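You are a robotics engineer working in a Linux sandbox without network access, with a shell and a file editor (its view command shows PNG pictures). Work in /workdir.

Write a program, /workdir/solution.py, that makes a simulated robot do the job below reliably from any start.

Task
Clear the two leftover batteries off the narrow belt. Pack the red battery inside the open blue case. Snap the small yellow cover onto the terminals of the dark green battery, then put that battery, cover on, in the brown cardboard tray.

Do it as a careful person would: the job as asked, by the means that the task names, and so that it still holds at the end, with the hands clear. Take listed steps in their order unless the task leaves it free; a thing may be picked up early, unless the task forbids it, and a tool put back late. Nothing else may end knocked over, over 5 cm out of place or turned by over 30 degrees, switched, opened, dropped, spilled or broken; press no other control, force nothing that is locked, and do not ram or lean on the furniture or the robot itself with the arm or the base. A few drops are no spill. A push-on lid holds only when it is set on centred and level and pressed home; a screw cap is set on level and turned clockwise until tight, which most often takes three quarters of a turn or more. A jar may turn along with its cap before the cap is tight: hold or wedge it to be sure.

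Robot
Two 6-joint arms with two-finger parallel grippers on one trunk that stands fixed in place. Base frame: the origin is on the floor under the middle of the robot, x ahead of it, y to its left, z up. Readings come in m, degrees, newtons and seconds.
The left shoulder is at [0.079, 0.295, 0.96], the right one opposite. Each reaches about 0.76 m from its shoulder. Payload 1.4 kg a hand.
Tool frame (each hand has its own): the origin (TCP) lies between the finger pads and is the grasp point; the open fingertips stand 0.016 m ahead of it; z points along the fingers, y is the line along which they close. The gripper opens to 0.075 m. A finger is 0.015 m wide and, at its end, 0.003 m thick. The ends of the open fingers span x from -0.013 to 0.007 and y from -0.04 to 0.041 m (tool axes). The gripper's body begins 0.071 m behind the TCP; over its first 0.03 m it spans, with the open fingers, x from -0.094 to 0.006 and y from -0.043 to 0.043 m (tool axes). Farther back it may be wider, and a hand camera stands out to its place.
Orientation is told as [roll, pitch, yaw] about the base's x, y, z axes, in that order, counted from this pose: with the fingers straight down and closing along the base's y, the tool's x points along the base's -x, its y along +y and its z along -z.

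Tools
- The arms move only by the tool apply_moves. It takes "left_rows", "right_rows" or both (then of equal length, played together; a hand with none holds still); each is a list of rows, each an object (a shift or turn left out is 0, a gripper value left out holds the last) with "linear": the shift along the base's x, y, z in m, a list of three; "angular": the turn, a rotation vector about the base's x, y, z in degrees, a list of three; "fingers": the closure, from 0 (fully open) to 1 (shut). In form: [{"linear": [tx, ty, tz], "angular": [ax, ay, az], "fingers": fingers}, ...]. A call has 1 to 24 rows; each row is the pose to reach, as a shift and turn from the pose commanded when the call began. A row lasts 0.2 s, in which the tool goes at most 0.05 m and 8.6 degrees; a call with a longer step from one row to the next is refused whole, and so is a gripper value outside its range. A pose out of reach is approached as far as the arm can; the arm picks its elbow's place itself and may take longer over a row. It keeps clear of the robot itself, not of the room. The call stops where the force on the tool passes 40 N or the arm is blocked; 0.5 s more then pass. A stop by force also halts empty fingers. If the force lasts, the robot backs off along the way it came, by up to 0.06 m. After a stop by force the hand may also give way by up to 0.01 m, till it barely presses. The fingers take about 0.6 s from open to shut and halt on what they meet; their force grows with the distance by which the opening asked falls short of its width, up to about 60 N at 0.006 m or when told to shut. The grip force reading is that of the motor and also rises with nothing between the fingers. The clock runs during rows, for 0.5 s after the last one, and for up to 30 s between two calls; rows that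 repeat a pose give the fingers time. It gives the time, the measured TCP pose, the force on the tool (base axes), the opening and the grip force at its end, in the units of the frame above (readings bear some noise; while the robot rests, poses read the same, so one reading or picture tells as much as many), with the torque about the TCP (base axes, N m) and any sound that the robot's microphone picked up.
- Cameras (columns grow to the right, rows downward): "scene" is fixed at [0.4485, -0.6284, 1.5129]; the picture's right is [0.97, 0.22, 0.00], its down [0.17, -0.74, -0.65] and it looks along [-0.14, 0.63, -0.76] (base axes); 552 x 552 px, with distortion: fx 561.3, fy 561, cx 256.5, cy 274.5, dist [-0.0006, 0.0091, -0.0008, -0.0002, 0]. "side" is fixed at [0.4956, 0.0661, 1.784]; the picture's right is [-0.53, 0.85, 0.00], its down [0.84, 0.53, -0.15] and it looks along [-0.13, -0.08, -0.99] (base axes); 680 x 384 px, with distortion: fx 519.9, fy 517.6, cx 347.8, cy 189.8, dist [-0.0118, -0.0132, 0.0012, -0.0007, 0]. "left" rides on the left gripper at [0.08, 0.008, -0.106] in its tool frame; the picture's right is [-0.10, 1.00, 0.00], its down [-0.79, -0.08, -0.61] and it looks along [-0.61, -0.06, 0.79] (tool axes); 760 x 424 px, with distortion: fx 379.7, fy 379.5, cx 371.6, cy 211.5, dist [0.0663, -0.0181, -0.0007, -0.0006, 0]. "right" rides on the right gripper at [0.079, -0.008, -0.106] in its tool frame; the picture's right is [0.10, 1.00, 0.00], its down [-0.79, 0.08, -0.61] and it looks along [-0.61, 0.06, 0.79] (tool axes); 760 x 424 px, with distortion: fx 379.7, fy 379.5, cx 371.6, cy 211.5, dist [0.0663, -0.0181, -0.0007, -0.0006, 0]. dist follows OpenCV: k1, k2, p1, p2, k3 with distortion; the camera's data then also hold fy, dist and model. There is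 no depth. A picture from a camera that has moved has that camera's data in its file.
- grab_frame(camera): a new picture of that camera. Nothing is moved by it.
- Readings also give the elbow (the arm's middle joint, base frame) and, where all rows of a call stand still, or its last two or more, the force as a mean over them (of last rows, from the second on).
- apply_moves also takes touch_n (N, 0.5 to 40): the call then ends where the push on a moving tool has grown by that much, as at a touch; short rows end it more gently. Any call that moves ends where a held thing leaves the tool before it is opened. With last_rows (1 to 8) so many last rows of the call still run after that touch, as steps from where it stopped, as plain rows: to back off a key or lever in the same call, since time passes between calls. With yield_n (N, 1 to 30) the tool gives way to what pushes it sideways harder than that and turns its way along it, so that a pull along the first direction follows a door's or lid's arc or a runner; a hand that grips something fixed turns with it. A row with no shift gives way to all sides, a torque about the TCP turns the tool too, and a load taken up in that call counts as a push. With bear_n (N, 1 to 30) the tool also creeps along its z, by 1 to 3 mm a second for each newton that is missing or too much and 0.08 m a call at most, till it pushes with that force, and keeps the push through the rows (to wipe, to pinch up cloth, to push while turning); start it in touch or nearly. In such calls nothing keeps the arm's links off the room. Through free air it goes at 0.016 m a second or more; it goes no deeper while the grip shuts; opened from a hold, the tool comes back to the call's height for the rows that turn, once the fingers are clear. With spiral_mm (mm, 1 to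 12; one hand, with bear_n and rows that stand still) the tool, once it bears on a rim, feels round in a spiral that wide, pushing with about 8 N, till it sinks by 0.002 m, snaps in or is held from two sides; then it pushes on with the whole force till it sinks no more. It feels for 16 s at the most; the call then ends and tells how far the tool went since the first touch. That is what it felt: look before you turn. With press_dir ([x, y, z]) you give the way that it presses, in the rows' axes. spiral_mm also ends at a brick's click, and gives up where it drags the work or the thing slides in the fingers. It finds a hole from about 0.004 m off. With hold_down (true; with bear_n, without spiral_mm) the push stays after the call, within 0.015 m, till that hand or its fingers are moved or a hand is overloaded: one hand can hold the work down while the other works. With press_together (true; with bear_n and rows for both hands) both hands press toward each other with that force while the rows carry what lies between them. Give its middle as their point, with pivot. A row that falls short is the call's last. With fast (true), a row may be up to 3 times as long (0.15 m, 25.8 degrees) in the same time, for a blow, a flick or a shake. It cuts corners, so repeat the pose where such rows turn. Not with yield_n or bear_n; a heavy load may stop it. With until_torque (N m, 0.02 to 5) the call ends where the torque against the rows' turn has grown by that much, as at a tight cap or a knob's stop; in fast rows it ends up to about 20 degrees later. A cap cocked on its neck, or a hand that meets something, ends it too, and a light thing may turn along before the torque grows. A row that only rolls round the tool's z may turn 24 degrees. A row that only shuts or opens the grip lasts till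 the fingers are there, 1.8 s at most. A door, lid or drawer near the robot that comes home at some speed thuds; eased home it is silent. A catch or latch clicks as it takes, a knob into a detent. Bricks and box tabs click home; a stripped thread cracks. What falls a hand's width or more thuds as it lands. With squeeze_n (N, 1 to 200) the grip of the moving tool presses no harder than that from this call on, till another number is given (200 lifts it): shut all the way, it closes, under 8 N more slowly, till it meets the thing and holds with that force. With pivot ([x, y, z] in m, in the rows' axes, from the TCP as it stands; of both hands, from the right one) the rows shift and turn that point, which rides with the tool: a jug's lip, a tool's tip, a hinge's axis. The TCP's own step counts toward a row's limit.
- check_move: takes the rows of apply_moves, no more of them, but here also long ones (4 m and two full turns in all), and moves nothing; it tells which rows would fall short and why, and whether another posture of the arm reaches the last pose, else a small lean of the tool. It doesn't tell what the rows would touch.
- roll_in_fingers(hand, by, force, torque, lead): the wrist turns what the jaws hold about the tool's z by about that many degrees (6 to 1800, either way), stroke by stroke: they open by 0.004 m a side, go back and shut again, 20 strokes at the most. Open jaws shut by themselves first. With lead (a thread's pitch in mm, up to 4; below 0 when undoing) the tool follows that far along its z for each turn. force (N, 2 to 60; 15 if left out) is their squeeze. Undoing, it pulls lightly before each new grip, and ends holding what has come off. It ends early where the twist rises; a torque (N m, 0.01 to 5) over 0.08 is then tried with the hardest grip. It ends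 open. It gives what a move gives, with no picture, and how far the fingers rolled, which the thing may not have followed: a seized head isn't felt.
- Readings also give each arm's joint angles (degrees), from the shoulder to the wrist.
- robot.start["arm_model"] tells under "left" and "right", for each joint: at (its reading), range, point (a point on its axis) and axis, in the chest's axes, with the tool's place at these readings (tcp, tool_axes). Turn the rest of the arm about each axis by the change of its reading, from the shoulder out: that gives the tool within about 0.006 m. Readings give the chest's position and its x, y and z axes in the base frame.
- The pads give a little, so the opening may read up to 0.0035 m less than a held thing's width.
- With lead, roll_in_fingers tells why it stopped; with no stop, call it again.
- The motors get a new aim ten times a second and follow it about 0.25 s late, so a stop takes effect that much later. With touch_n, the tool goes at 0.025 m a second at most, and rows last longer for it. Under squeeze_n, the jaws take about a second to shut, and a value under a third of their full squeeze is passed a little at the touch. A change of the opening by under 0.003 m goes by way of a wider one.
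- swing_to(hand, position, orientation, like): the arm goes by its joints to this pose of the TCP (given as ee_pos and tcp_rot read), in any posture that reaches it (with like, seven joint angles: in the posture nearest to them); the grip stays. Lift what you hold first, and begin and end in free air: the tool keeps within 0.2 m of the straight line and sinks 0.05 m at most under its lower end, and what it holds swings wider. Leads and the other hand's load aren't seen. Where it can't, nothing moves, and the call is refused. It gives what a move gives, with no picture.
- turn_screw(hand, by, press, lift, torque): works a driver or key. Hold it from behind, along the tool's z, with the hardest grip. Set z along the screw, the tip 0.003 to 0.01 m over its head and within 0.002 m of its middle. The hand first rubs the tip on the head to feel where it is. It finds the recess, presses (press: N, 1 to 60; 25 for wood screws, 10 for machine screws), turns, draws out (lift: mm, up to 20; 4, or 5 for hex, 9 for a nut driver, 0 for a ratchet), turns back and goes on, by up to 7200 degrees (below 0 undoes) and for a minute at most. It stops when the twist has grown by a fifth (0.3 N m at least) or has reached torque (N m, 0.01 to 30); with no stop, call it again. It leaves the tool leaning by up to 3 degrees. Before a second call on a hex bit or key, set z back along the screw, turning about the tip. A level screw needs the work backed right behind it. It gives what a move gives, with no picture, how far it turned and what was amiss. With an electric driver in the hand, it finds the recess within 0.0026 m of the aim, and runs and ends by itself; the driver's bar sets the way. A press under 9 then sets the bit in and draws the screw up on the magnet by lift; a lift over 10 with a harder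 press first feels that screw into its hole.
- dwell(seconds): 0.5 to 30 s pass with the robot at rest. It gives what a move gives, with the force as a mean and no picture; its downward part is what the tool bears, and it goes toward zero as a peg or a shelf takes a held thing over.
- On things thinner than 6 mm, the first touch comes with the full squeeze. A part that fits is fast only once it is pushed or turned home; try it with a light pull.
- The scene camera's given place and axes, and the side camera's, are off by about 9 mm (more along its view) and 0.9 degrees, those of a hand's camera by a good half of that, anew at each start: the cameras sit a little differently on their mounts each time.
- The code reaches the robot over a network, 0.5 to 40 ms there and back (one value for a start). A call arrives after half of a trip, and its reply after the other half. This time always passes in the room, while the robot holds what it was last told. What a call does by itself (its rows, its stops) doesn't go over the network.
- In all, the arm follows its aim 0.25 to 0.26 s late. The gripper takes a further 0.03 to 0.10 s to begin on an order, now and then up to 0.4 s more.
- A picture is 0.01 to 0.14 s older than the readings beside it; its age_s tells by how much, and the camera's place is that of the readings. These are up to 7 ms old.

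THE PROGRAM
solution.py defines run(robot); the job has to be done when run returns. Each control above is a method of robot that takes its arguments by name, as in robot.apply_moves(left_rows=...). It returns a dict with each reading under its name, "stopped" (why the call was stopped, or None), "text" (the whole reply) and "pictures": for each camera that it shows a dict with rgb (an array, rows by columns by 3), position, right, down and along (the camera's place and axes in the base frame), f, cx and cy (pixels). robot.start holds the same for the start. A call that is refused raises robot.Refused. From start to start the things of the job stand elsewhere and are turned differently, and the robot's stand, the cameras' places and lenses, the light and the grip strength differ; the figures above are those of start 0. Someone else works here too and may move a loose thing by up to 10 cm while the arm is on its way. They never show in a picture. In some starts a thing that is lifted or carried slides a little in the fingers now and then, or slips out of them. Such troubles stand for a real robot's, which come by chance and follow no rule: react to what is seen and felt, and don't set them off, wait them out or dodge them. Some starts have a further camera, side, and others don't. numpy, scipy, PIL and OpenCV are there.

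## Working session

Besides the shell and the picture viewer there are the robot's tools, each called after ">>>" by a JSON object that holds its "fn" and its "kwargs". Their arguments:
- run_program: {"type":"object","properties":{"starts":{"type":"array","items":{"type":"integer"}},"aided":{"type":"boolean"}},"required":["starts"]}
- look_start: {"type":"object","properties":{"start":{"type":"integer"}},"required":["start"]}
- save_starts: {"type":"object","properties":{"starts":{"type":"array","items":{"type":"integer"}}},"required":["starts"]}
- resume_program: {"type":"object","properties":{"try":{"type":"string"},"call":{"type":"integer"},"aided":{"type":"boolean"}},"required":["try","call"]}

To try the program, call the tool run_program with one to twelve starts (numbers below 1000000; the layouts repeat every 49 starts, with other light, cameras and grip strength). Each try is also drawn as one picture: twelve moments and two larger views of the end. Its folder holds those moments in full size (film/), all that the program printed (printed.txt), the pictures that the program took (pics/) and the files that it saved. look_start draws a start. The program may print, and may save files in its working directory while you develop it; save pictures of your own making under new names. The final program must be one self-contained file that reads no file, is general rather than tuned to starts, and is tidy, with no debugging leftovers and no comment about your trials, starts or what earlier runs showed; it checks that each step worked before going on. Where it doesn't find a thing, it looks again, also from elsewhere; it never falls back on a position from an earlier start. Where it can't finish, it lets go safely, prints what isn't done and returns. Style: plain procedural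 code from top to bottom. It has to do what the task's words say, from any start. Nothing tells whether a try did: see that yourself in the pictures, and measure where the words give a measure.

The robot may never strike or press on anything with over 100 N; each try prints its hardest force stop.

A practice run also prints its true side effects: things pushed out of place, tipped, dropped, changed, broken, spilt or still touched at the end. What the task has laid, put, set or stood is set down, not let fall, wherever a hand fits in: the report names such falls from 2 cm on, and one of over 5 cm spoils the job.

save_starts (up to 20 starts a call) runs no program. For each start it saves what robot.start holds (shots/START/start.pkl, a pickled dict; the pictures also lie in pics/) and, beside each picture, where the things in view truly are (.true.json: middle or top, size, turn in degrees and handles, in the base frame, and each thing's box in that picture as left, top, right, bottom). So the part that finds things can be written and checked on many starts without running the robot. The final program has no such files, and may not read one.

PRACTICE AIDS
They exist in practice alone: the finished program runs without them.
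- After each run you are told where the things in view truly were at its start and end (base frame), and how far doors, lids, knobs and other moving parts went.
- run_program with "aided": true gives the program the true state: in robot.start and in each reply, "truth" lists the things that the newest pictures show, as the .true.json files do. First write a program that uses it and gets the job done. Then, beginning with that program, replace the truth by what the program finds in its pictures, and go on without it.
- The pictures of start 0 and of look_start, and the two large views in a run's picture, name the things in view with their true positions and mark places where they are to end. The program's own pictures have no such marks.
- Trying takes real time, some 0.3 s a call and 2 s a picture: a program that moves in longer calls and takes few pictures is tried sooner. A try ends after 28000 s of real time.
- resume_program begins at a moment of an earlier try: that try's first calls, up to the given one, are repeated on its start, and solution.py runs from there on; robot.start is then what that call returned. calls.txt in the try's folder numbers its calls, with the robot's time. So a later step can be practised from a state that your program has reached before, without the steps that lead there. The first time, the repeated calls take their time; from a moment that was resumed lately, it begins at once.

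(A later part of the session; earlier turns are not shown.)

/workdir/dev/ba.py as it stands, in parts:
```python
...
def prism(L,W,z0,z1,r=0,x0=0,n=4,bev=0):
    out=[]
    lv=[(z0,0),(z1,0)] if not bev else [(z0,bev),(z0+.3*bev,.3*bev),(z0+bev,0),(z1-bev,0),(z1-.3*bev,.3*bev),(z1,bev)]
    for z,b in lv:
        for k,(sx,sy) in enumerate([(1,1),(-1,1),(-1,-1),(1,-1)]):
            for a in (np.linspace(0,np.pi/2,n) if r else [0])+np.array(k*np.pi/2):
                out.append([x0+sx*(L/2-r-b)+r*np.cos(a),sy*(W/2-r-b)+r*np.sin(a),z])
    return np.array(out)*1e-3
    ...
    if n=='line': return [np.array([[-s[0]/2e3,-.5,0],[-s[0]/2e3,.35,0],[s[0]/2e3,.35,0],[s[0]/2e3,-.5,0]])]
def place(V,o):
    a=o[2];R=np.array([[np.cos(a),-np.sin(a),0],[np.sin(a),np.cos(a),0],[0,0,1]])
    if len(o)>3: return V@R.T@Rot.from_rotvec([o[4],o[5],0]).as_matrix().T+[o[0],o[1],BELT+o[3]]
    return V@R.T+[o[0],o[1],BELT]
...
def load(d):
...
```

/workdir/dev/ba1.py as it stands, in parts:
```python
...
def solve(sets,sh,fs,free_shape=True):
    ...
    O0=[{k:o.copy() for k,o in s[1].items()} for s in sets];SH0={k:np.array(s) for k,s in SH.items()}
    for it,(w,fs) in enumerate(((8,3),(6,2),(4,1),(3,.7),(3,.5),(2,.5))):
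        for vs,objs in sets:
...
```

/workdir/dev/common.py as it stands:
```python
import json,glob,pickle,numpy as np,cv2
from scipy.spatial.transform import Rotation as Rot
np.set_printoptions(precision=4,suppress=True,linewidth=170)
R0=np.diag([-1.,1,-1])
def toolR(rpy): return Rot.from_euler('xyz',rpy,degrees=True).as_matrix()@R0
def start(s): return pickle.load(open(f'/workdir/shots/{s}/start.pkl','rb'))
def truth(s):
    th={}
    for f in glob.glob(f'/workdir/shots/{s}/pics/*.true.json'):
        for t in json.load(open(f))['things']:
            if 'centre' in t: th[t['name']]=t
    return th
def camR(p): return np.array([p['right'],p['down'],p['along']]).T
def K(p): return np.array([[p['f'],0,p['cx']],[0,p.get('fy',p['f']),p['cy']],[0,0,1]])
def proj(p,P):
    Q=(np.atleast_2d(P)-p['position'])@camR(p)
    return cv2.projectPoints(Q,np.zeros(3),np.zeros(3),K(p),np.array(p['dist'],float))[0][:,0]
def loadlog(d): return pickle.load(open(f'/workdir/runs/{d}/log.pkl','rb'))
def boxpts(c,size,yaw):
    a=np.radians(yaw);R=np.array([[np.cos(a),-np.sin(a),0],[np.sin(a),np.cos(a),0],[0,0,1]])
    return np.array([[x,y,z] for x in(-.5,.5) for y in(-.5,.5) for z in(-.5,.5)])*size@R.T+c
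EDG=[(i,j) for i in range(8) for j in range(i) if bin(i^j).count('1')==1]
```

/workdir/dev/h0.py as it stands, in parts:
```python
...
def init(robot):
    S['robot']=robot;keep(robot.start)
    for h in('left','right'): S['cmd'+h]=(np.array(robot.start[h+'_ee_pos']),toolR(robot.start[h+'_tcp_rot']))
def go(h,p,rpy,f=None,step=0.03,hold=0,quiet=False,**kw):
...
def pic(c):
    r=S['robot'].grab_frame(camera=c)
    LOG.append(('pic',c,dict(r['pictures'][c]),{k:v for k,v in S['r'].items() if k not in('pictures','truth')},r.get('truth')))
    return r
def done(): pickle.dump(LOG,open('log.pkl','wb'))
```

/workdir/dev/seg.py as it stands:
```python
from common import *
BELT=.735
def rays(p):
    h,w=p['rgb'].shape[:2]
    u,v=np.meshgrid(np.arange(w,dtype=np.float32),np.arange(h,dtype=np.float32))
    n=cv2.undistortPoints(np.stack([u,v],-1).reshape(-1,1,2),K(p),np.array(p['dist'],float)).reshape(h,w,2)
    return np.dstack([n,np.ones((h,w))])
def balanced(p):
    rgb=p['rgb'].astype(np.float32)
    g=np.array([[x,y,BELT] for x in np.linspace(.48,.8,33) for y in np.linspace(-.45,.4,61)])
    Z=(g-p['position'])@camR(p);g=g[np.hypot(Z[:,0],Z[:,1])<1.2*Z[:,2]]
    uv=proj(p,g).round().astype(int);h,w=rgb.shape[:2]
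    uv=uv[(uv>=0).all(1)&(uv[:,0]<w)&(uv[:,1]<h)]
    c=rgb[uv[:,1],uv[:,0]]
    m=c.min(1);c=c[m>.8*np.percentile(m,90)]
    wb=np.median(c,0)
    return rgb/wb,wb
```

View /workdir/dev/m.png

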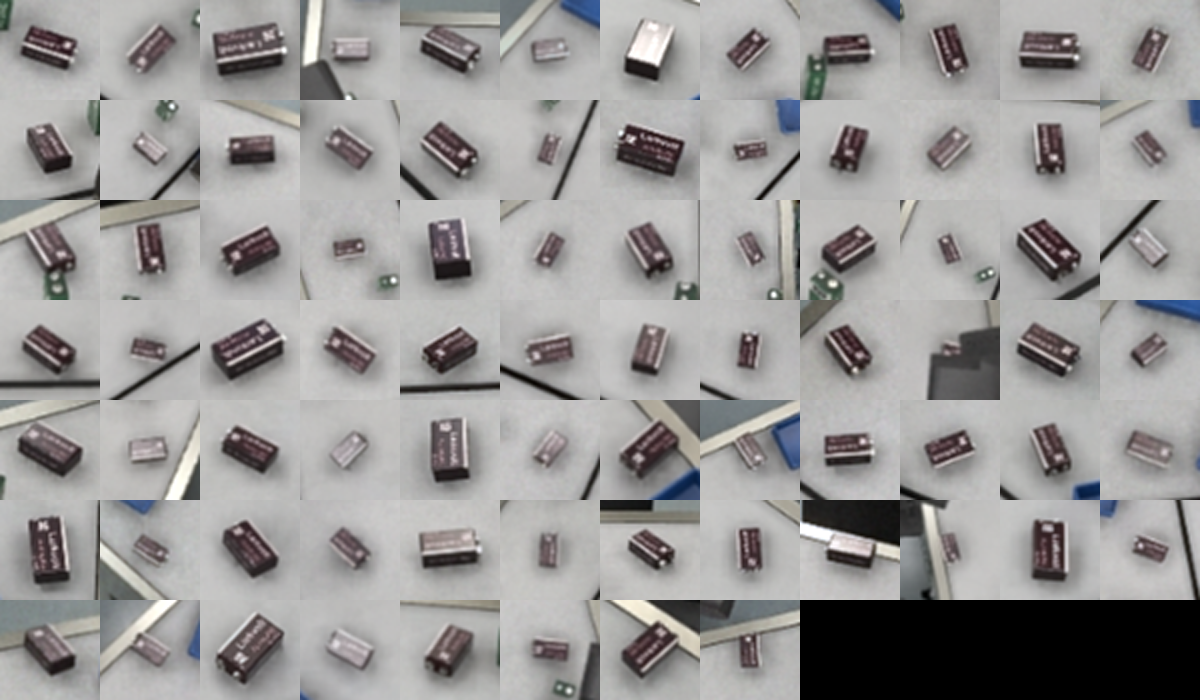

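```bash
cd /workdir/dev && sed -i 's/    c=rgb\[uv\[:,1\],uv\[:,0\]\]/    c=rgb[uv[:,1],uv[:,0]] if len(uv)>30 else rgb.reshape(-1,3)[::50]/' seg.py && rm m.png; export OMP_NUM_THREADS=1; time python3 ba1.py ba1.pkl 004_start0 004_start1 004_start12 004_start17 2>&1 | tail -50
```

```text
Traceback (most recent call last):
  File "/workdir/dev/ba1.py", line 78, in <module>
    sets=[init(d) for d in ds]
          ~~~~^^^
  File "/workdir/dev/ba1.py", line 5, in init
    vs=load(d);objs={}
  File "/workdir/dev/ba.py", line 78, in load
    p=x[2];f,wb=balanced(p)
                ~~~~~~~~^^^
  File "/workdir/dev/seg.py", line 12, in balanced
    uv=proj(p,g).round().astype(int);h,w=rgb.shape[:2]
       ~~~~^^^^^
  File "/workdir/dev/common.py", line 17, in proj
    return cv2.projectPoints(Q,np.zeros(3),np.zeros(3),K(p),np.array(p['dist'],float))[0][:,0]
           ~~~~~~~~~~~~~~~~~~~~~~~~~~~~~~~~~~~~~~~~~~~~~~~~~~~~~~~~~~~~~~~~~~~~~~~~~~~~~~^^^^^
TypeError: 'NoneType' object is not subscriptable
real	0m0.516s
user	0m0.422s
sys	0m0.077s
```

```bash
cd /workdir/dev && sed -i 's/np.linspace(.48,.8,33)/np.linspace(.38,.8,43)/; s/uv=proj(p,g).round()/uv=(proj(p,g) if len(g) else np.zeros((0,2))).round()/' seg.py; export OMP_NUM_THREADS=1; time python3 ba1.py ba1.pkl 004_start0 004_start1 004_start12 004_start17 2>&1 | tail -50
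```

```text
004_start0 [0.548 0.    0.    0.    0.    0.   ] [ 0.42   -0.05   -1.5708  0.      0.      0.    ]
004_start1 [0.599 0.    0.    0.    0.    0.   ] [ 0.47   -0.1    -1.5708  0.      0.      0.    ]
004_start12 [0.598 0.    0.    0.    0.    0.   ] [ 0.47   -0.1    -1.5708  0.      0.      0.    ]
Traceback (most recent call last):
  File "/workdir/dev/ba1.py", line 78, in <module>
    sets=[init(d) for d in ds]
          ~~~~^^^
  File "/workdir/dev/ba1.py", line 20, in init
    k=np.array(np.unravel_index(sc.argmax(),sc.shape))[::-1]-60
                                ^^^^^^^^^
AttributeError: 'int' object has no attribute 'argmax'
real	0m34.925s
user	0m32.275s
sys	0m2.235s
```

```bash
cd /workdir/dev && sed -i 's/        sc=0$/        sc=np.zeros((121,121));sc[60,60]=1e-6/' ba1.py; export OMP_NUM_THREADS=1; time python3 ba1.py ba1.pkl 004_start0 004_start1 004_start12 004_start17 2>&1 | tail -50
```

```text
004_start0 [0.548 0.    0.    0.    0.    0.   ] [ 0.42   -0.05   -1.5708  0.      0.      0.    ]
004_start1 [0.599 0.    0.    0.    0.    0.   ] [ 0.47   -0.1    -1.5708  0.      0.      0.    ]
004_start12 [0.598 0.    0.    0.    0.    0.   ] [ 0.47   -0.1    -1.5708  0.      0.      0.    ]
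004_start17 [0.651 0.    0.    0.    0.    0.   ] [ 0.52   -0.05   -1.5708  0.      0.      0.    ]
{'red': (4641, 0.66), 'green': (5124, 0.63), 'case': (1723, 0.51), 'cover': (4003, 0.57), 'tray': (2418, 0.3), 'line': (7967, 1.49)}
{'red': (4641, 0.63), 'green': (5124, 0.53), 'case': (1723, 0.42), 'cover': (4003, 0.5), 'tray': (2418, 0.31), 'line': (7967, 0.69)}
{'red': (4511, 0.63), 'green': (4936, 0.54), 'case': (1759, 0.43), 'cover': (3978, 0.49), 'tray': (2434, 0.34), 'line': (8122, 0.69)}
{'red': (4511, 0.57), 'green': (4936, 0.44), 'case': (1759, 0.32), 'cover': (3978, 0.26), 'tray': (2434, 0.23), 'line': (8122, 0.12)}
{'red': (3334, 2.45), 'green': (4302, 1.62), 'case': (1664, 0.26), 'cover': (4054, 0.2), 'tray': (2444, 0.23), 'line': (8116, 0.09)}
{'red': (3334, 0.73), 'green': (4302, 0.22), 'case': (1664, 0.16), 'cover': (4054, 0.15), 'tray': (2444, 0.18), 'line': (8116, 0.09)}
{'red': (3400, 0.49), 'green': (4364, 0.23), 'case': (1686, 0.17), 'cover': (4084, 0.15), 'tray': (2427, 0.18), 'line': (8118, 0.09)}
{'red': (3400, 0.36), 'green': (4364, 0.21), 'case': (1686, 0.16), 'cover': (4084, 0.15), 'tray': (2427, 0.17), 'line': (8118, 0.08)}
{'red': (3586, 0.34), 'green': (4337, 0.2), 'case': (1702, 0.15), 'cover': (4090, 0.15), 'tray': (2430, 0.17), 'line': (8138, 0.08)}
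{'red': (3586, 0.3), 'green': (4337, 0.19), 'case': (1702, 0.14), 'cover': (4090, 0.14), 'tray': (2430, 0.16), 'line': (8138, 0.08)}
{'red': (3102, 0.24), 'green': (3738, 1.1), 'case': (1666, 0.14), 'cover': (4086, 0.14), 'tray': (2431, 0.16), 'line': (8093, 0.08)}
{'red': (3102, 0.2), 'green': (3738, 0.19), 'case': (1666, 0.13), 'cover': (4086, 0.13), 'tray': (2431, 0.16), 'line': (8093, 0.08)}
cover [26.1061 13.6533  3.3228 14.9998  2.6019 10.3813 -0.3325]
green [25.4203 16.4469 43.355   1.2335 -0.1499 -0.095 ]
red [24.9715 44.9106 12.9967 -2.4678 -0.5171 -1.5522]
case [127.5621  65.6297  24.0381   4.5529  -0.4581]
tray [200.5763 159.8839  68.5477  -0.2938]
line [ 8.2051 -0.135 ]
red [ 0.4837  0.0791 77.7616 -0.0274 -0.2614 -0.0093]
green [ 0.4318  0.1087 99.8198 -0.0399  0.1569 -0.0848]
case [ 0.4477  0.3097 74.6602  1.3569  0.1397 -0.1741]
cover [  0.4199  -0.0503 -89.9728   0.0664   0.0001   0.0001]
tray [  0.47    -0.2541 -88.9381  -0.2752   0.1834  -0.3578]
line [ 0.5507 -0.     -0.0962 -1.6535 -0.0001  0.0002]
red [  0.459    0.11   -83.8934   0.0622   0.0579   0.026 ]
green [  0.4629   0.0257 -52.5897  -0.0987  -0.2232   0.1842]
case [  0.479    0.251  -80.3829   0.3204  -0.0822   0.0004]
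cover [  0.4701  -0.0998 -89.9814   0.0351  -0.0003   0.    ]
tray [ 0.5119 -0.2229 -0.1326  0.2283 -0.1185  0.1323]
line [ 0.5988 -0.      0.0468 -0.2034  0.0001 -0.0005]
red [ 0.5137  0.0388 87.8233  0.0016 -0.0112  0.0727]
green [  0.5166  -0.0212 159.3782  -0.0362   0.0129  -0.0945]
cover [  0.4698  -0.1    -89.9022   0.0395  -0.0002   0.0001]
case [ 0.5039  0.3009 42.0549  0.3214  0.2294 -0.1951]
tray [ 0.503  -0.2624  0.0643 -0.0957 -0.0872  0.0328]
line [ 0.5991 -0.      0.002  -0.3414  0.0005 -0.0003]
red [ 0.6143  0.0788 86.5257 -0.0189 -0.0441 -0.2168]
green [   0.5225    0.0399 -138.2025   -0.0589    0.0703   -0.1454]
case [  0.5546   0.2867 -63.0594   1.3562   0.0505  -0.2993]
cover [  0.5196  -0.0502 -90.0671   0.0759   0.0002  -0.0001]
tray [  0.5562  -0.2443 167.8667  -0.1277  -0.0724  -0.1055]
line [ 0.6509  0.     -0.0641 -1.5334 -0.      0.0007]
real	1m18.114s
user	1m13.782s
sys	0m2.606s
```

```bash
cd /workdir/dev && python3 - <<'E'
s=open('ba.py').read()
a=s.index('SH=dict');b=s.index('def place')
s=s[:a]+'''SK=1.6
SH=dict(cover=[26,13.7,5,15,2.6,12,0],green=[25.5,16.5,45,1.5,0],red=[25.5,-24,21,16.5,0],case=[128,66,26,4,0],tray=[200,160,70,0],line=[8,0])
def parts(n,s):
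    if n=='cover': return [prism(s[0],s[1],SK,s[2]),prism(s[3],s[4],s[2],s[5])]
    if n=='green': return [prism(s[0],s[1],SK,s[2],s[3]),prism(23,10,45,49,4)]
    if n=='red':
        V=prism(s[0],s[3],s[1],s[2],1.5)[:,[0,2,1]]*[1,-1,1]+[0,0,s[3]/2e3];V[:,2]=np.maximum(V[:,2],SK/1e3)
        return [V[:,[1,0,2]]*[1,-1,1]@np.array([[0,1,0],[-1,0,0],[0,0,1]]),prism(23,10,20,25,4)[:,[0,2,1]]*[1,-1,1]+[0,0,s[3]/2e3]]
    if n=='case': return [prism(s[0],s[1],SK,s[2],s[3])]
    if n=='tray': return [prism(s[0],s[1],SK,s[2])]
    if n=='line': return [np.array([[-s[0]/2e3,-.5,0],[-s[0]/2e3,.35,0],[s[0]/2e3,.35,0],[s[0]/2e3,-.5,0]])+[0,0,SK/1e3]]
'''+s[b:]
open('ba.py','w').write(s)
s=open('ba1.py').read()
s=s.replace("(3,.5),(2,.5))):","(3,.5),(3,.4),(3,.4),(2,.4))):").replace("((8,3),(6,2),(4,1)","((12,5),(8,3),(6,2),(4,1)")
open('ba1.py','w').write(s)
E
export OMP_NUM_THREADS=1; time python3 ba1.py ba1.pkl 004_start0 004_start1 004_start12 004_start17 2>&1 | tail -31
```

```text
{'red': (3924, 0.19), 'green': (4270, 0.16), 'case': (1674, 0.13), 'cover': (4053, 0.13), 'tray': (2421, 0.16), 'line': (8134, 0.08)}
cover [26.1152 13.6311  5.0582 15.0007  2.8747 12.118  -0.3461]
green [25.1371 16.2353 45.3154  0.9468  0.0873]
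red [ 23.4618 -23.3926  19.9957  17.9596   0.2601]
case [127.8301  65.6826  25.9368   4.4518  -0.4947]
tray [200.6191 159.7403  70.2325  -0.2944]
line [ 8.1849 -0.1267]
red [ 0.483   0.0783 78.2734 -0.0347 -0.0856 -0.2864]
green [  0.4321   0.1087 100.2608  -0.0316   0.2935  -0.1719]
case [ 0.4479  0.3097 74.771   0.7884  0.0936 -0.0208]
cover [  0.4202  -0.0499 -89.9744   0.0718  -0.0001   0.0001]
tray [  0.47    -0.2538 -88.9851  -0.2658   0.1191  -0.3095]
line [ 0.5506 -0.     -0.0805 -1.5242  0.0005  0.0003]
red [  0.459    0.1082 -83.9333  -0.0136   0.1864  -0.0238]
green [  0.4629   0.026  -52.7606  -0.0561  -0.1752   0.2351]
case [  0.479    0.2523 -80.3813   1.0546   0.0714   0.0646]
cover [  0.4701  -0.0997 -89.9825   0.0551  -0.0002   0.    ]
tray [ 0.5119 -0.2228 -0.0757  0.2176  0.0123  0.1695]
line [ 0.5993 -0.     -0.0647 -0.2516  0.0009 -0.0006]
red [ 0.5127  0.0382 88.1425 -0.0066 -0.0455 -0.0743]
green [  0.5167  -0.021  159.2684  -0.0072  -0.0236  -0.167 ]
cover [  0.47    -0.1    -89.9045   0.0198  -0.0002   0.0001]
case [ 0.5043  0.3011 41.9991  0.3597  0.0431 -0.0222]
tray [ 0.5033 -0.2623 -0.0099 -0.1098 -0.1161  0.182 ]
line [ 0.5995 -0.     -0.0117 -0.6377  0.0005 -0.0004]
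red [ 0.6133  0.0784 86.8569 -0.0189 -0.2711 -0.0137]
green [   0.5227    0.0398 -138.2532   -0.0522    0.0759   -0.1773]
case [  0.5549   0.2871 -63.0941   1.2865   0.0162  -0.3264]
cover [  0.5199  -0.0502 -90.1425   0.0624   0.0002  -0.0001]
tray [  0.5564  -0.2442 167.877   -0.0992  -0.0178  -0.1194]
line [ 0.6508 -0.     -0.1053 -0.9461  0.      0.0007]
real	1m24.527s
user	1m21.221s
sys	0m2.444s
```

View /workdir/dev/m.png

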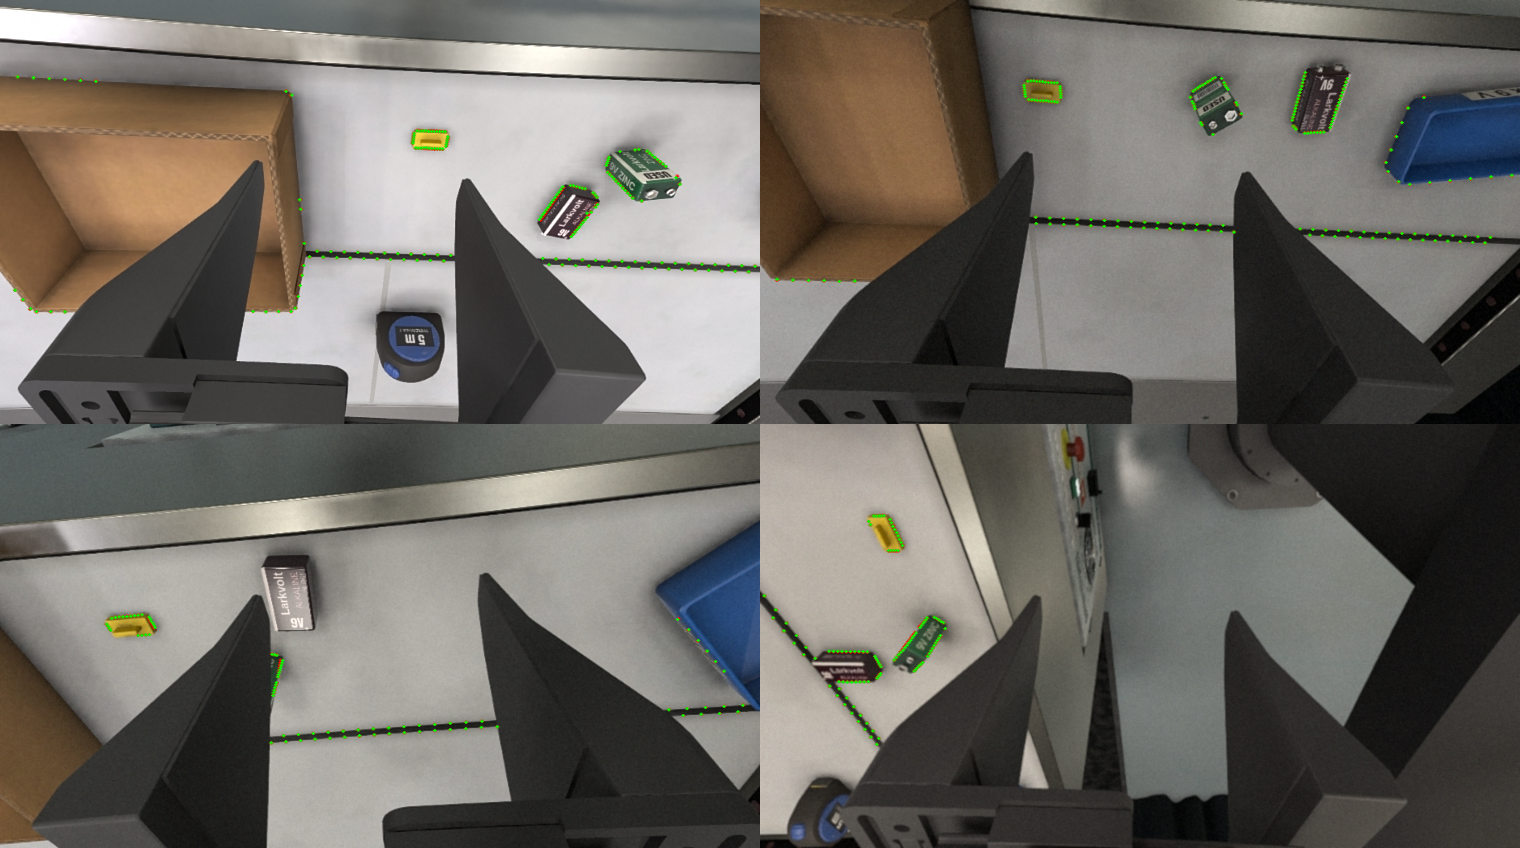

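```bash
cd /workdir/dev && cat > kin.py <<'E'
from common import *
JI=[0,1,3,4,5,6]
def fk(model,q,chest=(0,0,.96)):
    R=np.eye(3);t=np.zeros(3);ax=[];pt=[]
    for i in JI:
        a=np.array(model['axis'][i]);a=a/np.linalg.norm(a);p=np.array(model['point'][i])
        ax.append(R@a);pt.append(R@p+t+chest)
        Q=Rot.from_rotvec(a*np.radians(q[i]-model['at'][i])).as_matrix()
        t=t+R@(p-Q@p);R=R@Q
    return R@model['tcp']+t+chest,R@np.array(model['tool_axes']).T,np.array(ax),np.array(pt)
E
cat > err.py <<'E'
from kin import *
ds,sets,SH=pickle.load(open('ba1.pkl','rb'))
for d,(vs,objs) in zip(ds,sets):
    st=start(int(d.split('start')[1]))
    for h in('right','left'):
        hv=[v for v in vs if v['h']==h and sum(len(m[0]) for m in v['m'].values())>70]
        E=[];Js=[];Ws=[]
        for v in hv:
            r=v['r'];p=v['p'];tcp,Rt,ax,pt=fk(st['arm_model'][h],r[h+'_joint angles'])
            w=Rot.from_matrix(v['R']@camR(p).T).as_rotvec();dt=v['t']-p['position']
            c=p['position'];E.append(np.r_[w,dt])
            Jq=np.hstack([ax,np.cross(ax,c-pt)]).T
            Jm=np.kron(np.eye(2),Rt)
            Js.append((Jq,Jm));C=np.linalg.inv(v['H'])+np.diag([3e-4]*3+[1e-4]*3)**2;Ws.append(np.linalg.cholesky(np.linalg.inv(C)).T)
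            if d==ds[0] and h=='right': print(r[h+'_joint angles'],np.degrees(w).round(1),((dt+np.cross(w,tcp-c))*1e3).round(1),'fk',((tcp-r[h+'_ee_pos'])*1e3).round(1),'sd',(np.sqrt(np.diag(C))*([57.3]*3+[1e3]*3)).round(1))
        A=np.vstack([W@np.hstack(J) for W,J in zip(Ws,Js)]);b=np.concatenate([W@e for W,e in zip(Ws,E)])
        pri=np.diag(1/np.array([.05]*6+[.007]*3+[.004]*3));wt=np.ones(len(hv))
        for it in range(10):
            ww=np.repeat(wt,6);x=np.linalg.lstsq(np.vstack([A*ww[:,None],pri]),np.r_[b*ww,np.zeros(12)])[0]
            rr=np.linalg.norm((A@x-b).reshape(-1,6),axis=1);wt=1/np.sqrt(1+(rr/5)**2)
        res=np.array([e-np.hstack(J)@x for e,J in zip(E,Js)])
        print(d,h,len(hv),'q',np.degrees(x[:6]).round(2),'mount',np.degrees(x[6:9]).round(2),(x[9:]*1e3).round(1),'res',(np.median(abs(res),0)*([57.3]*3+[1e3]*3)).round(2));print('    ',rr.round(0))
E
python3 err.py
```

```text
[34.7, 65.3, 0.0, 27.8, 87.7, 89.7, 34.7] [ 3.1 -3.7 -2.1] [ 3.1 11.3 13. ] fk [ 0.2 -0.3 -0.4] sd [0.  0.1 0.  0.3 0.3 0.2]
[28.2, 31.8, 0.0, 82.7, 66.9, 89.7, 28.5] [ 1.5 -1.6 -1.9] [-4.8  7.7  0.2] fk [-0.2 -0.4  0.2] sd [0.  0.1 0.  0.3 0.3 0.4]
[30.5, 35.9, 0.0, 71.2, 72.5, 89.8, 30.5] [ 1.7 -1.7 -2.1] [-3.9  6.4  0.9] fk [ 0.  -0.3 -0.2] sd [0.  0.1 0.  0.4 0.3 0.4]
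[37.9, 56.4, 0.0, 34.1, 87.7, 89.7, 37.6] [ 1.9 -1.7 -1.9] [-4.5  6.8  1. ] fk [-0.1  0.4  0.2] sd [0.1 0.1 0.  0.4 0.4 0.4]
[31.5, 43.2, 0.0, 65.4, 71.3, 89.7, 31.6] [ 1.6 -1.6 -1.9] [-4.4  7.7  0.6] fk [ 0.3 -0.2  0.2] sd [0.1 0.1 0.  0.3 0.4 0.4]
[31.9, 28.3, 0.0, 87.4, 64.2, 89.7, 31.7] [ 1.6 -1.5 -2.1] [-3.4  6.8  1.1] fk [ 0.1 -0.1  0.4] sd [0.  0.1 0.  0.3 0.3 0.4]
[36.3, 34.7, 0.0, 70.0, 74.4, 89.9, 50.0] [ 1.8 -1.6 -2.1] [-3.   6.8  1.4] fk [-0.1  0.1 -0.4] sd [0.  0.1 0.  0.4 0.3 0.4]
[33.7, 40.4, 0.0, 57.8, 82.2, 89.5, -40.8] [ 1.3 -1.7 -1.8] [-10.3   4.3   0.3] fk [ 0.  -0.   0.4] sd [0.1 0.2 0.  0.7 0.3 0.8]
[39.5, 22.5, 0.0, 101.0, 57.5, 89.6, -83.8] [ 1.9 -1.5 -2. ] [-7.1 -1.3 -0.9] fk [-0.4  0.1 -0.1] sd [0.3 0.2 0.  0.8 0.7 2. ]
[39.6, 22.9, 0.0, 90.3, 66.4, 89.5, -46.2] [ 1.6 -1.4 -1.9] [-9.4  2.5  0.7] fk [-0.3  0.1 -0.3] sd [0.1 0.2 0.1 0.8 0.4 1.5]
[27.5, 37.6, 0.0, 78.7, 63.4, 89.5, -8.9] [ 1.5 -1.7 -1.7] [-7.   6.5 -0. ] fk [ 0.1  0.  -0.1] sd [0.  0.1 0.  0.4 0.2 0.4]
[42.3, 23.3, 0.0, 90.1, 66.9, 89.4, -57.6] [ 1.6 -1.4 -2. ] [-8.9  1.2  0.1] fk [ 0.1 -0.  -0.1] sd [0.1 0.3 0.1 1.1 0.5 1.7]
[31.3, 25.4, 0.0, 82.7, 71.4, 89.4, -1.0] [ 1.6 -1.6 -1.7] [-7.3  6.8  0.2] fk [-0.2  0.4 -0.2] sd [0.1 0.1 0.  0.6 0.3 0.6]
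[35.5, 32.3, 0.0, 84.2, 62.8, 89.5, -57.9] [ 1.6 -1.6 -2. ] [-8.7  0.7  0.8] fk [ 0.2 -0.1  0.4] sd [0.1 0.2 0.  0.8 0.3 0.8]
[30.8, 29.6, 0.0, 90.1, 61.2, 89.4, -59.5] [ 1.4 -1.8 -1.8] [-8.9  2.1  0. ] fk [-0.1  0.3 -0.1] sd [0.1 0.1 0.  0.3 0.2 0.5]
[48.0, 32.0, 0.0, 72.0, 76.0, 89.4, -54.6] [ 1.6 -1.9 -2. ] [-10.9   4.1  -4.1] fk [-0.  -0.5 -0. ] sd [0.7 0.2 0.4 2.1 4.6 1.8]
[22.4, 28.8, 0.0, 76.9, 73.3, 90.2, 36.5] [ 1.5 -2.  -2.1] [-2.5  5.6  1.5] fk [ 0.4 -0.1  0.4] sd [0.  0.1 0.  0.4 0.4 0.3]
[37.0, 44.9, 0.0, 52.6, 88.0, 92.0, -24.3] [ 1.8 -2.  -2.1] [-8.   4.3 -1.3] fk [-0.1 -0.2 -0.1] sd [0.1 0.1 0.  0.6 0.4 0.5]
[30.4, 15.8, 0.0, 98.6, 69.4, 88.1, -117.3] [ 0.8 -2.9 -1.7] [-8.2 -1.7  4.8] fk [-0.2  0.   0.1] sd [0.4 0.3 0.1 1.7 1.3 3.1]
[30.5, 15.8, 0.0, 98.6, 69.3, 88.2, -117.3] [ 0.8 -2.8 -1.9] [-8.  -2.5  4.9] fk [0.2 0.  0.2] sd [0.5 0.3 0.1 1.9 1.4 3.2]
[38.7, 25.4, 0.0, 91.9, 74.5, 85.5, -61.6] [ 1.5 -1.6 -1.5] [-7.5  0.2  2.4] fk [-0.6 -0.2  0. ] sd [0.3 0.5 0.1 2.  1.1 2.4]
[7.9, 20.5, 0.0, 104.6, 72.1, 80.2, -30.1] [ 0.4 -2.4 -1.6] [-3.7  3.4 -2.1] fk [ 0.  -0.   0.2] sd [0.  0.1 0.1 0.5 0.3 0.5]
004_start0 right 22 q [ 0.27 -2.62  2.46 -2.02 -0.68  2.27] mount [ 0.12  0.12 -0.03] [0.5 3.2 4.5] res [0.17 0.22 0.12 1.46 0.9  1.61]
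     [120.  10.  12.  28.  17.  10.  11.  23.   3.  10.  16.   5.  13.  12.  12.  13.  18.  14.  16.  14.  26.  38.]
004_start0 left 26 q [ 0.49  0.01  0.41 -0.9   1.35  0.28] mount [-0.15 -0.82  0.01] [ 2.3  0.9 -6.8] res [0.06 0.22 0.11 0.56 0.99 0.99]
     [22.  6. 36.  7.  6. 11. 15.  9.  9.  8.  9. 14.  7.  8. 13. 31. 13. 12. 17. 21.  9. 21. 24. 17. 21.  9.]
004_start1 right 21 q [-0.75 -0.54  1.65 -1.64 -1.47  0.17] mount [ 0.1  -0.67  0.04] [-3.1 -0.7  0.7] res [0.09 0.19 0.15 0.66 0.75 0.77]
     [25.  6. 22. 17. 11. 14. 15. 23.  6.  6. 10.  4. 10.  5. 12. 17. 13. 13. 11. 21. 16.]
004_start1 left 25 q [-0.56  2.1  -2.02  2.4   0.36  0.41] mount [ 0.01 -0.19  0.04] [-1.1 -0.7 -1.9] res [0.13 0.27 0.11 0.77 1.58 1.27]
     [197.   8.  15. 301.   7.  23.  94.   9.   9.  21.  11.   8.  37.   7.  17.  24.  11.  54.  36.   5.  24.  33.   8.  15.  34.]
004_start12 right 18 q [-0.07  1.01 -0.    0.05  1.74  0.95] mount [ 0.28  0.01 -0.06] [-2.1  2.6 -3.6] res [0.06 0.1  0.18 0.67 1.04 0.98]
     [20. 18.  4.  6. 15.  6.  5.  5.  7. 18.  9. 10. 12. 15.  6. 27.  4. 11.]
004_start12 left 23 q [-0.15  0.35 -0.37  0.6   0.09 -0.64] mount [-0.41 -0.24  0.04] [-6.4 -1.3  7.6] res [0.14 0.12 0.14 0.53 1.06 0.76]
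     [20.  2.  5.  5. 15. 22. 19.  5. 12. 12.  4. 13. 15. 12. 21.  3. 19.  4. 21. 19. 18. 14.  9.]
004_start17 right 19 q [ 0.92 -3.32  2.48 -1.99  0.27  1.64] mount [-0.45 -0.22  0.08] [ 7.8 -3.7  9.1] res [0.08 0.07 0.13 0.93 1.16 1.05]
     [51.  4. 12. 28. 19.  9.  4. 15.  3. 24.  6. 15. 18. 12. 10. 16. 15. 12. 68.]
004_start17 left 25 q [-0.23  1.69 -1.47  1.41  0.91 -2.76] mount [0.09 0.19 0.06] [ 2.7  0.9 -4.6] res [0.2  0.18 0.16 1.24 1.41 1.  ]
     [134.  38.  15.  91.   7.  13.  19.  14.  19.  19.  20.  11.  28.  16.  22.  16.  21.  23.  23.   8.  14.  32.  33.  31.  16.]
```

```bash
cd /workdir/dev && cat >> kin.py <<'E'
def ik(model,q,p,R,n=6):
    q=np.array(q,float)
    for _ in range(n):
        t,Rt,ax,pt=fk(model,q)
        J=np.hstack([ax,np.cross(ax,t-pt)]).T
        q[JI]+=np.degrees(np.linalg.solve(J,np.r_[Rot.from_matrix(R@Rt.T).as_rotvec(),p-t]))
    return q
E
cat > err2.py <<'E'
from kin import *
ds,sets,SH=pickle.load(open('ba1.pkl','rb'))
for d,(vs,objs) in zip(ds,sets):
    st=start(int(d.split('start')[1]));L=loadlog(d);mv=[x for x in L if x[0]=='move']
    for h in('right','left'):
        hv=[v for v in vs if v['h']==h and sum(len(m[0]) for m in v['m'].values())>70 and 'cover' in v['m'] and 'green' in v['m']]
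        E=[];Js=[];Ws=[];M=st['arm_model'][h]
        for v in hv:
            r=v['r'];p=v['p'];q=np.array(r[h+'_joint angles']);tcp,Rt,ax,pt=fk(M,q)
            k=[i for i,x in enumerate(mv) if x[2]['time']==r['time']][0]
            dq=(q-mv[k-1][2][h+'_joint angles'])[JI]
            lag=(ik(M,q,mv[k][1][1],mv[k][1][2])-q)[JI]
            if d==ds[1] and h=='right': print(dq.round(0),lag.round(2))
            w=Rot.from_matrix(v['R']@camR(p).T).as_rotvec();dt=v['t']-p['position']
            c=p['position'];E.append(np.r_[w,dt])
            Jq=np.hstack([ax,np.cross(ax,c-pt)]).T
            Jm=np.kron(np.eye(2),Rt)
            com=[(pt[1]+pt[2])/2,(pt[2]+pt[3])/2,pt[4],(pt[5]*2+tcp)/3];ms=[1.5,1,.7,.7];first=[1,2,3,5]
            tau=np.array([sum(m*ax[j]@np.cross(cm-pt[j],[0,0,-9.8]) for cm,m,f in zip(com,ms,first) if f>=j) for j in range(6)])
            Js.append(dict(q=Jq,m=Jm,b=Jq*np.clip(dq,-1,1),g=(Jq*tau)[:,1:5],l=Jq*np.radians(q-hv[0]['r'][h+'_joint angles'])[JI]));C=np.linalg.inv(v['H'])+np.diag([3e-4]*3+[1e-4]*3)**2;Ws.append(np.linalg.cholesky(np.linalg.inv(C)).T)
        PR=dict(q=[.05]*6,m=[.007]*3+[.004]*3,b=[.005]*6,g=[.01]*4,l=[.02]*6)
        for keys in('qm','qmb','qmbg','qmbgl'):
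            A=np.vstack([W@np.hstack([J[k] for k in keys]) for W,J in zip(Ws,Js)]);b=np.concatenate([W@e for W,e in zip(Ws,E)])
            pri=np.diag(1/np.concatenate([PR[k] for k in keys]));wt=np.ones(len(hv))
            for it in range(30):
                ww=np.repeat(wt,6);x=np.linalg.lstsq(np.vstack([A*ww[:,None],pri]),np.r_[b*ww,np.zeros(len(pri))])[0]
                rr=np.linalg.norm((A@x-b).reshape(-1,6),axis=1);wt=1/np.sqrt(1+(rr/3)**2)
            print(d,h,keys,len(hv),np.percentile(rr,[25,50,75]).round(1),np.degrees(x[12:]).round(2))
E
python3 err2.py
```

```text
004_start0 right qm 17 [11.  15.2 20.6] []
004_start0 right qmb 17 [ 4.7 11.7 19.2] [-0.12  0.01 -0.04 -0.09 -0.2   0.01]
004_start0 right qmbg 17 [3.8 5.7 7.8] [-0.11 -0.03 -0.   -0.03 -0.05  0.02  0.24 -0.29  0.64  1.51]
004_start0 right qmbgl 17 [3.5 5.  7.2] [-0.11 -0.05 -0.03 -0.01 -0.09 -0.02  0.21  0.01  1.21  0.77  0.39 -0.19 -0.49 -1.73 -0.57  0.06]
004_start0 left qm 16 [ 6.3 12.6 18.6] []
004_start0 left qmb 16 [ 4.7  7.2 12.1] [-0.13 -0.03 -0.04 -0.04 -0.07 -0.02]
004_start0 left qmbg 16 [ 3.2  6.6 10.6] [-0.13 -0.02 -0.02 -0.03 -0.04 -0.02  0.03  0.25  0.6  -0.84]
004_start0 left qmbgl 16 [ 2.9  5.7 11.4] [-0.12 -0.03 -0.04 -0.04 -0.14 -0.02  0.06  0.31  0.53 -0.31 -0.08  0.12  0.24 -0.14  0.67 -0.01]
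[ -2.  51. -57.   6.   0.  -2.] [-0.48  9.97 -9.74  0.16  0.3  -0.68]
[ -6. -27.  44. -17.   0.  -6.] [  0.14  16.05 -21.46   5.     0.2   -0.17]
[ 2.  2. -8.  5.  0.  2.] [  0.11  20.64 -28.6    8.76   0.2    0.21]
[  8.  17. -30.  14.  -0.   8.] [  4.12 -52.57 121.94 -68.78   0.3    4.42]
[ -6.  -8.  22. -12.   0.  -5.] [  5.32  26.45 -42.5   15.55   0.3    5.01]
[  0. -15.  24.  -8.   0.   0.] [  6.    31.46 -49.33  17.56   0.3    5.9 ]
[  4.   3. -14.   9.   0.  17.] [   5.08  365.49 -706.29  341.69    0.      4.99]
[ -1.  10. -21.  11.   0. -90.] [  4.86  45.87 -78.64  33.16   0.     4.9 ]
[  4. -21.  50. -28.  -0. -45.] [  5.37  24.47 -33.61   8.33   0.4    4.88]
[  0.   1. -12.  10.  -0.  38.] [  4.98  30.15 -43.15  13.29   0.5    5.54]
[-10.  18. -19.   0.   0.  40.] [  5.81 -10.59  35.73 -24.75   0.5    6.39]
[ 12. -18.  20.  -0.   0. -51.] [  4.54  27.12 -38.82  10.99   0.5    4.11]
[-10.   5. -13.   7.   0.  58.] [  5.79   3.05  11.47 -13.93   0.4    6.49]
[  4.   6.   4.  -9.  -0. -57.] [  5.21  46.1  -77.99  32.38   0.5    4.78]
[-4. -0.  2. -0.  0. -1.] [  5.83  40.29 -69.2   27.7    0.5    5.65]
[  7.  12. -31.  18.  -0. -47.] [ 7.26  5.89 -5.02  0.22  0.    6.78]
[  6.   8. -14.   9.   0. -31.] [  18.88 -335.94  689.81 -349.49    7.44  -79.67]
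[  -6.  -19.   35.   -9.   -4. -118.] [  -2.57   33.    -44.88   13.43   -5.11 -162.07]
[ 0. -0.  0. -0.  0. -0.] [   0.31   59.26 -104.61   25.36   -1.46  158.14]
[ 6. -5.  6.  5.  2. 23.] [  0.1   17.13 -21.5  -13.94   6.52 156.12]
004_start1 right qm 20 [ 9.7 12.7 16. ] []
004_start1 right qmb 20 [ 5.   6.3 16. ] [-0.12  0.01  0.01  0.01 -0.04 -0.05]
004_start1 right qmbg 20 [2.9 5.8 7.6] [-0.12 -0.04  0.    0.    0.02 -0.04  0.11 -0.11  1.74  1.4 ]
004_start1 right qmbgl 20 [2.5 5.3 6.9] [-0.14 -0.04  0.02  0.03  0.01 -0.03  0.15 -0.25  1.33  0.92  0.39 -0.6  -0.43 -0.9   0.81  0.02]
004_start1 left qm 15 [13.  20.6 49.3] []
004_start1 left qmb 15 [ 5.4 17.6 25.7] [-0.21  0.03  0.02  0.01  0.06 -0.02]
004_start1 left qmbg 15 [ 4.  12.6 23.9] [-0.24 -0.01 -0.03 -0.06  0.12  0.01 -0.11 -0.15  0.95  0.17]
004_start1 left qmbgl 15 [ 2.9 10.7 20.1] [-0.21 -0.04 -0.06 -0.02  0.21 -0.05 -0.1  -0.19  1.12  0.16 -0.49  1.35  0.61 -0.75 -0.68  0.1 ]
004_start12 right qm 14 [ 4.5  7.7 11.9] []
004_start12 right qmb 14 [4.1 4.5 6.7] [-0.15 -0.03  0.03  0.09  0.01 -0.01]
004_start12 right qmbg 14 [3.2 4.6 5.1] [-0.15 -0.03  0.02  0.04 -0.03 -0.02 -0.02  0.62  0.56  0.34]
004_start12 right qmbgl 14 [2.8 3.5 4.6] [-0.15 -0.02  0.01  0.02 -0.01 -0.02  0.16  0.65  0.69  0.35 -0.59 -0.69  0.48  0.88 -1.04  0.07]
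004_start12 left qm 18 [ 4.3  7.8 19.8] []
004_start12 left qmb 18 [3.2 5.3 6.7] [-0.15 -0.03 -0.   -0.03 -0.06 -0.03]
004_start12 left qmbg 18 [2.3 4.5 6.7] [-0.16 -0.04  0.02 -0.01 -0.05 -0.03  0.07  0.62  0.73  0.34]
004_start12 left qmbgl 18 [2.1 4.3 6.5] [-0.16 -0.04  0.02 -0.04 -0.05 -0.02  0.02  0.68  0.97  0.02  0.04  0.14  0.01  0.33 -0.16 -0.03]
004_start17 right qm 16 [ 9.5 13.5 21.3] []
004_start17 right qmb 16 [ 6.4 11.4 22.4] [-0.11  0.04 -0.    0.01 -0.04 -0.07]
004_start17 right qmbg 16 [ 4.6  7.3 14.8] [-0.07 -0.04 -0.03 -0.05 -0.04 -0.06  0.24  0.13  1.17  0.37]
004_start17 right qmbgl 16 [3.  5.3 7.7] [-0.13 -0.05 -0.01 -0.02 -0.08 -0.07 -0.02 -0.05  1.26 -0.35  1.75  0.46 -1.01 -1.66  0.68 -0.17]
004_start17 left qm 23 [ 8.9 19.3 34. ] []
004_start17 left qmb 23 [ 6.1 14.7 24.7] [-0.19 -0.07 -0.04 -0.04 -0.08 -0.06]
004_start17 left qmbg 23 [ 6.2  9.7 21.1] [-0.17  0.06  0.11 -0.04 -0.08 -0.06 -0.08  0.38  0.84 -1.19]
004_start17 left qmbgl 23 [ 4.3 10.4 19.4] [-0.15 -0.05  0.03 -0.02 -0.08 -0.05  0.18  0.97  0.25 -0.32 -0.57 -0.5   0.97  0.3   0.38  0.08]
```

```bash
cd /workdir && cat dev/h0.py - > solution.py <<'E'
def run(robot):
    init(robot)
    go('left',[.3,.36,.98],[0,0,0],quiet=True)
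    P=np.array([.50,-.03,.84])
    go('right',P,[0,0,0],hold=2)
    for f in(0,.3,.6,.85,1):
        go('right',P,[0,0,0],f=f,hold=3);pic('right')
    go('right',P,[0,0,0],f=.7,hold=3)
    for d in([0,0,-.01],[0,0,-.002],[0,0,-.002],[0,0,.002],[0,0,.002],[0,0,.002],[0,0,.002],[0,0,.002],[0,0,.002],[0,0,.002],[0,0,-.002],[0,0,-.002],[0,0,-.002],[0,0,-.002],[0,0,-.002],[0,0,0],[0,0,0])+([-.0005,.0008,0],)*10+([.0005,-.0008,0],)*12+([.0008,.0005,0],)*8+([-.0008,-.0005,0],)*8:
        P=P+d;go('right',P,[0,0,0],quiet=True)
    go('right',[.42,-.0,.90],[0,0,0],hold=2)
    for p,rpy in(([.42,.2,.92],[0,0,-90]),([.42,.13,.85],[0,-35,-90]),([.42,.09,.84],[0,-40,-90]),([.42,.2,.92],[0,0,-60])):
        r=go('left',p,rpy,hold=2);pic('left')
    go('right',[.3,-.3,.95],[0,0,0])
    P=np.array([.50,.0,.84])
    go('left',P,[0,0,0],hold=2)
    for f in(0,.3,.6,.85,1):
        go('left',P,[0,0,0],f=f,hold=3);pic('left')
    r=go('left',[.62,-.15,.9],[0,0,0],hold=2);print(r['text'],list(r))
    print(robot.check_move(left_rows=[dict(linear=[.1,0,0])]))
    done()
E
```

```text
(no output)
```

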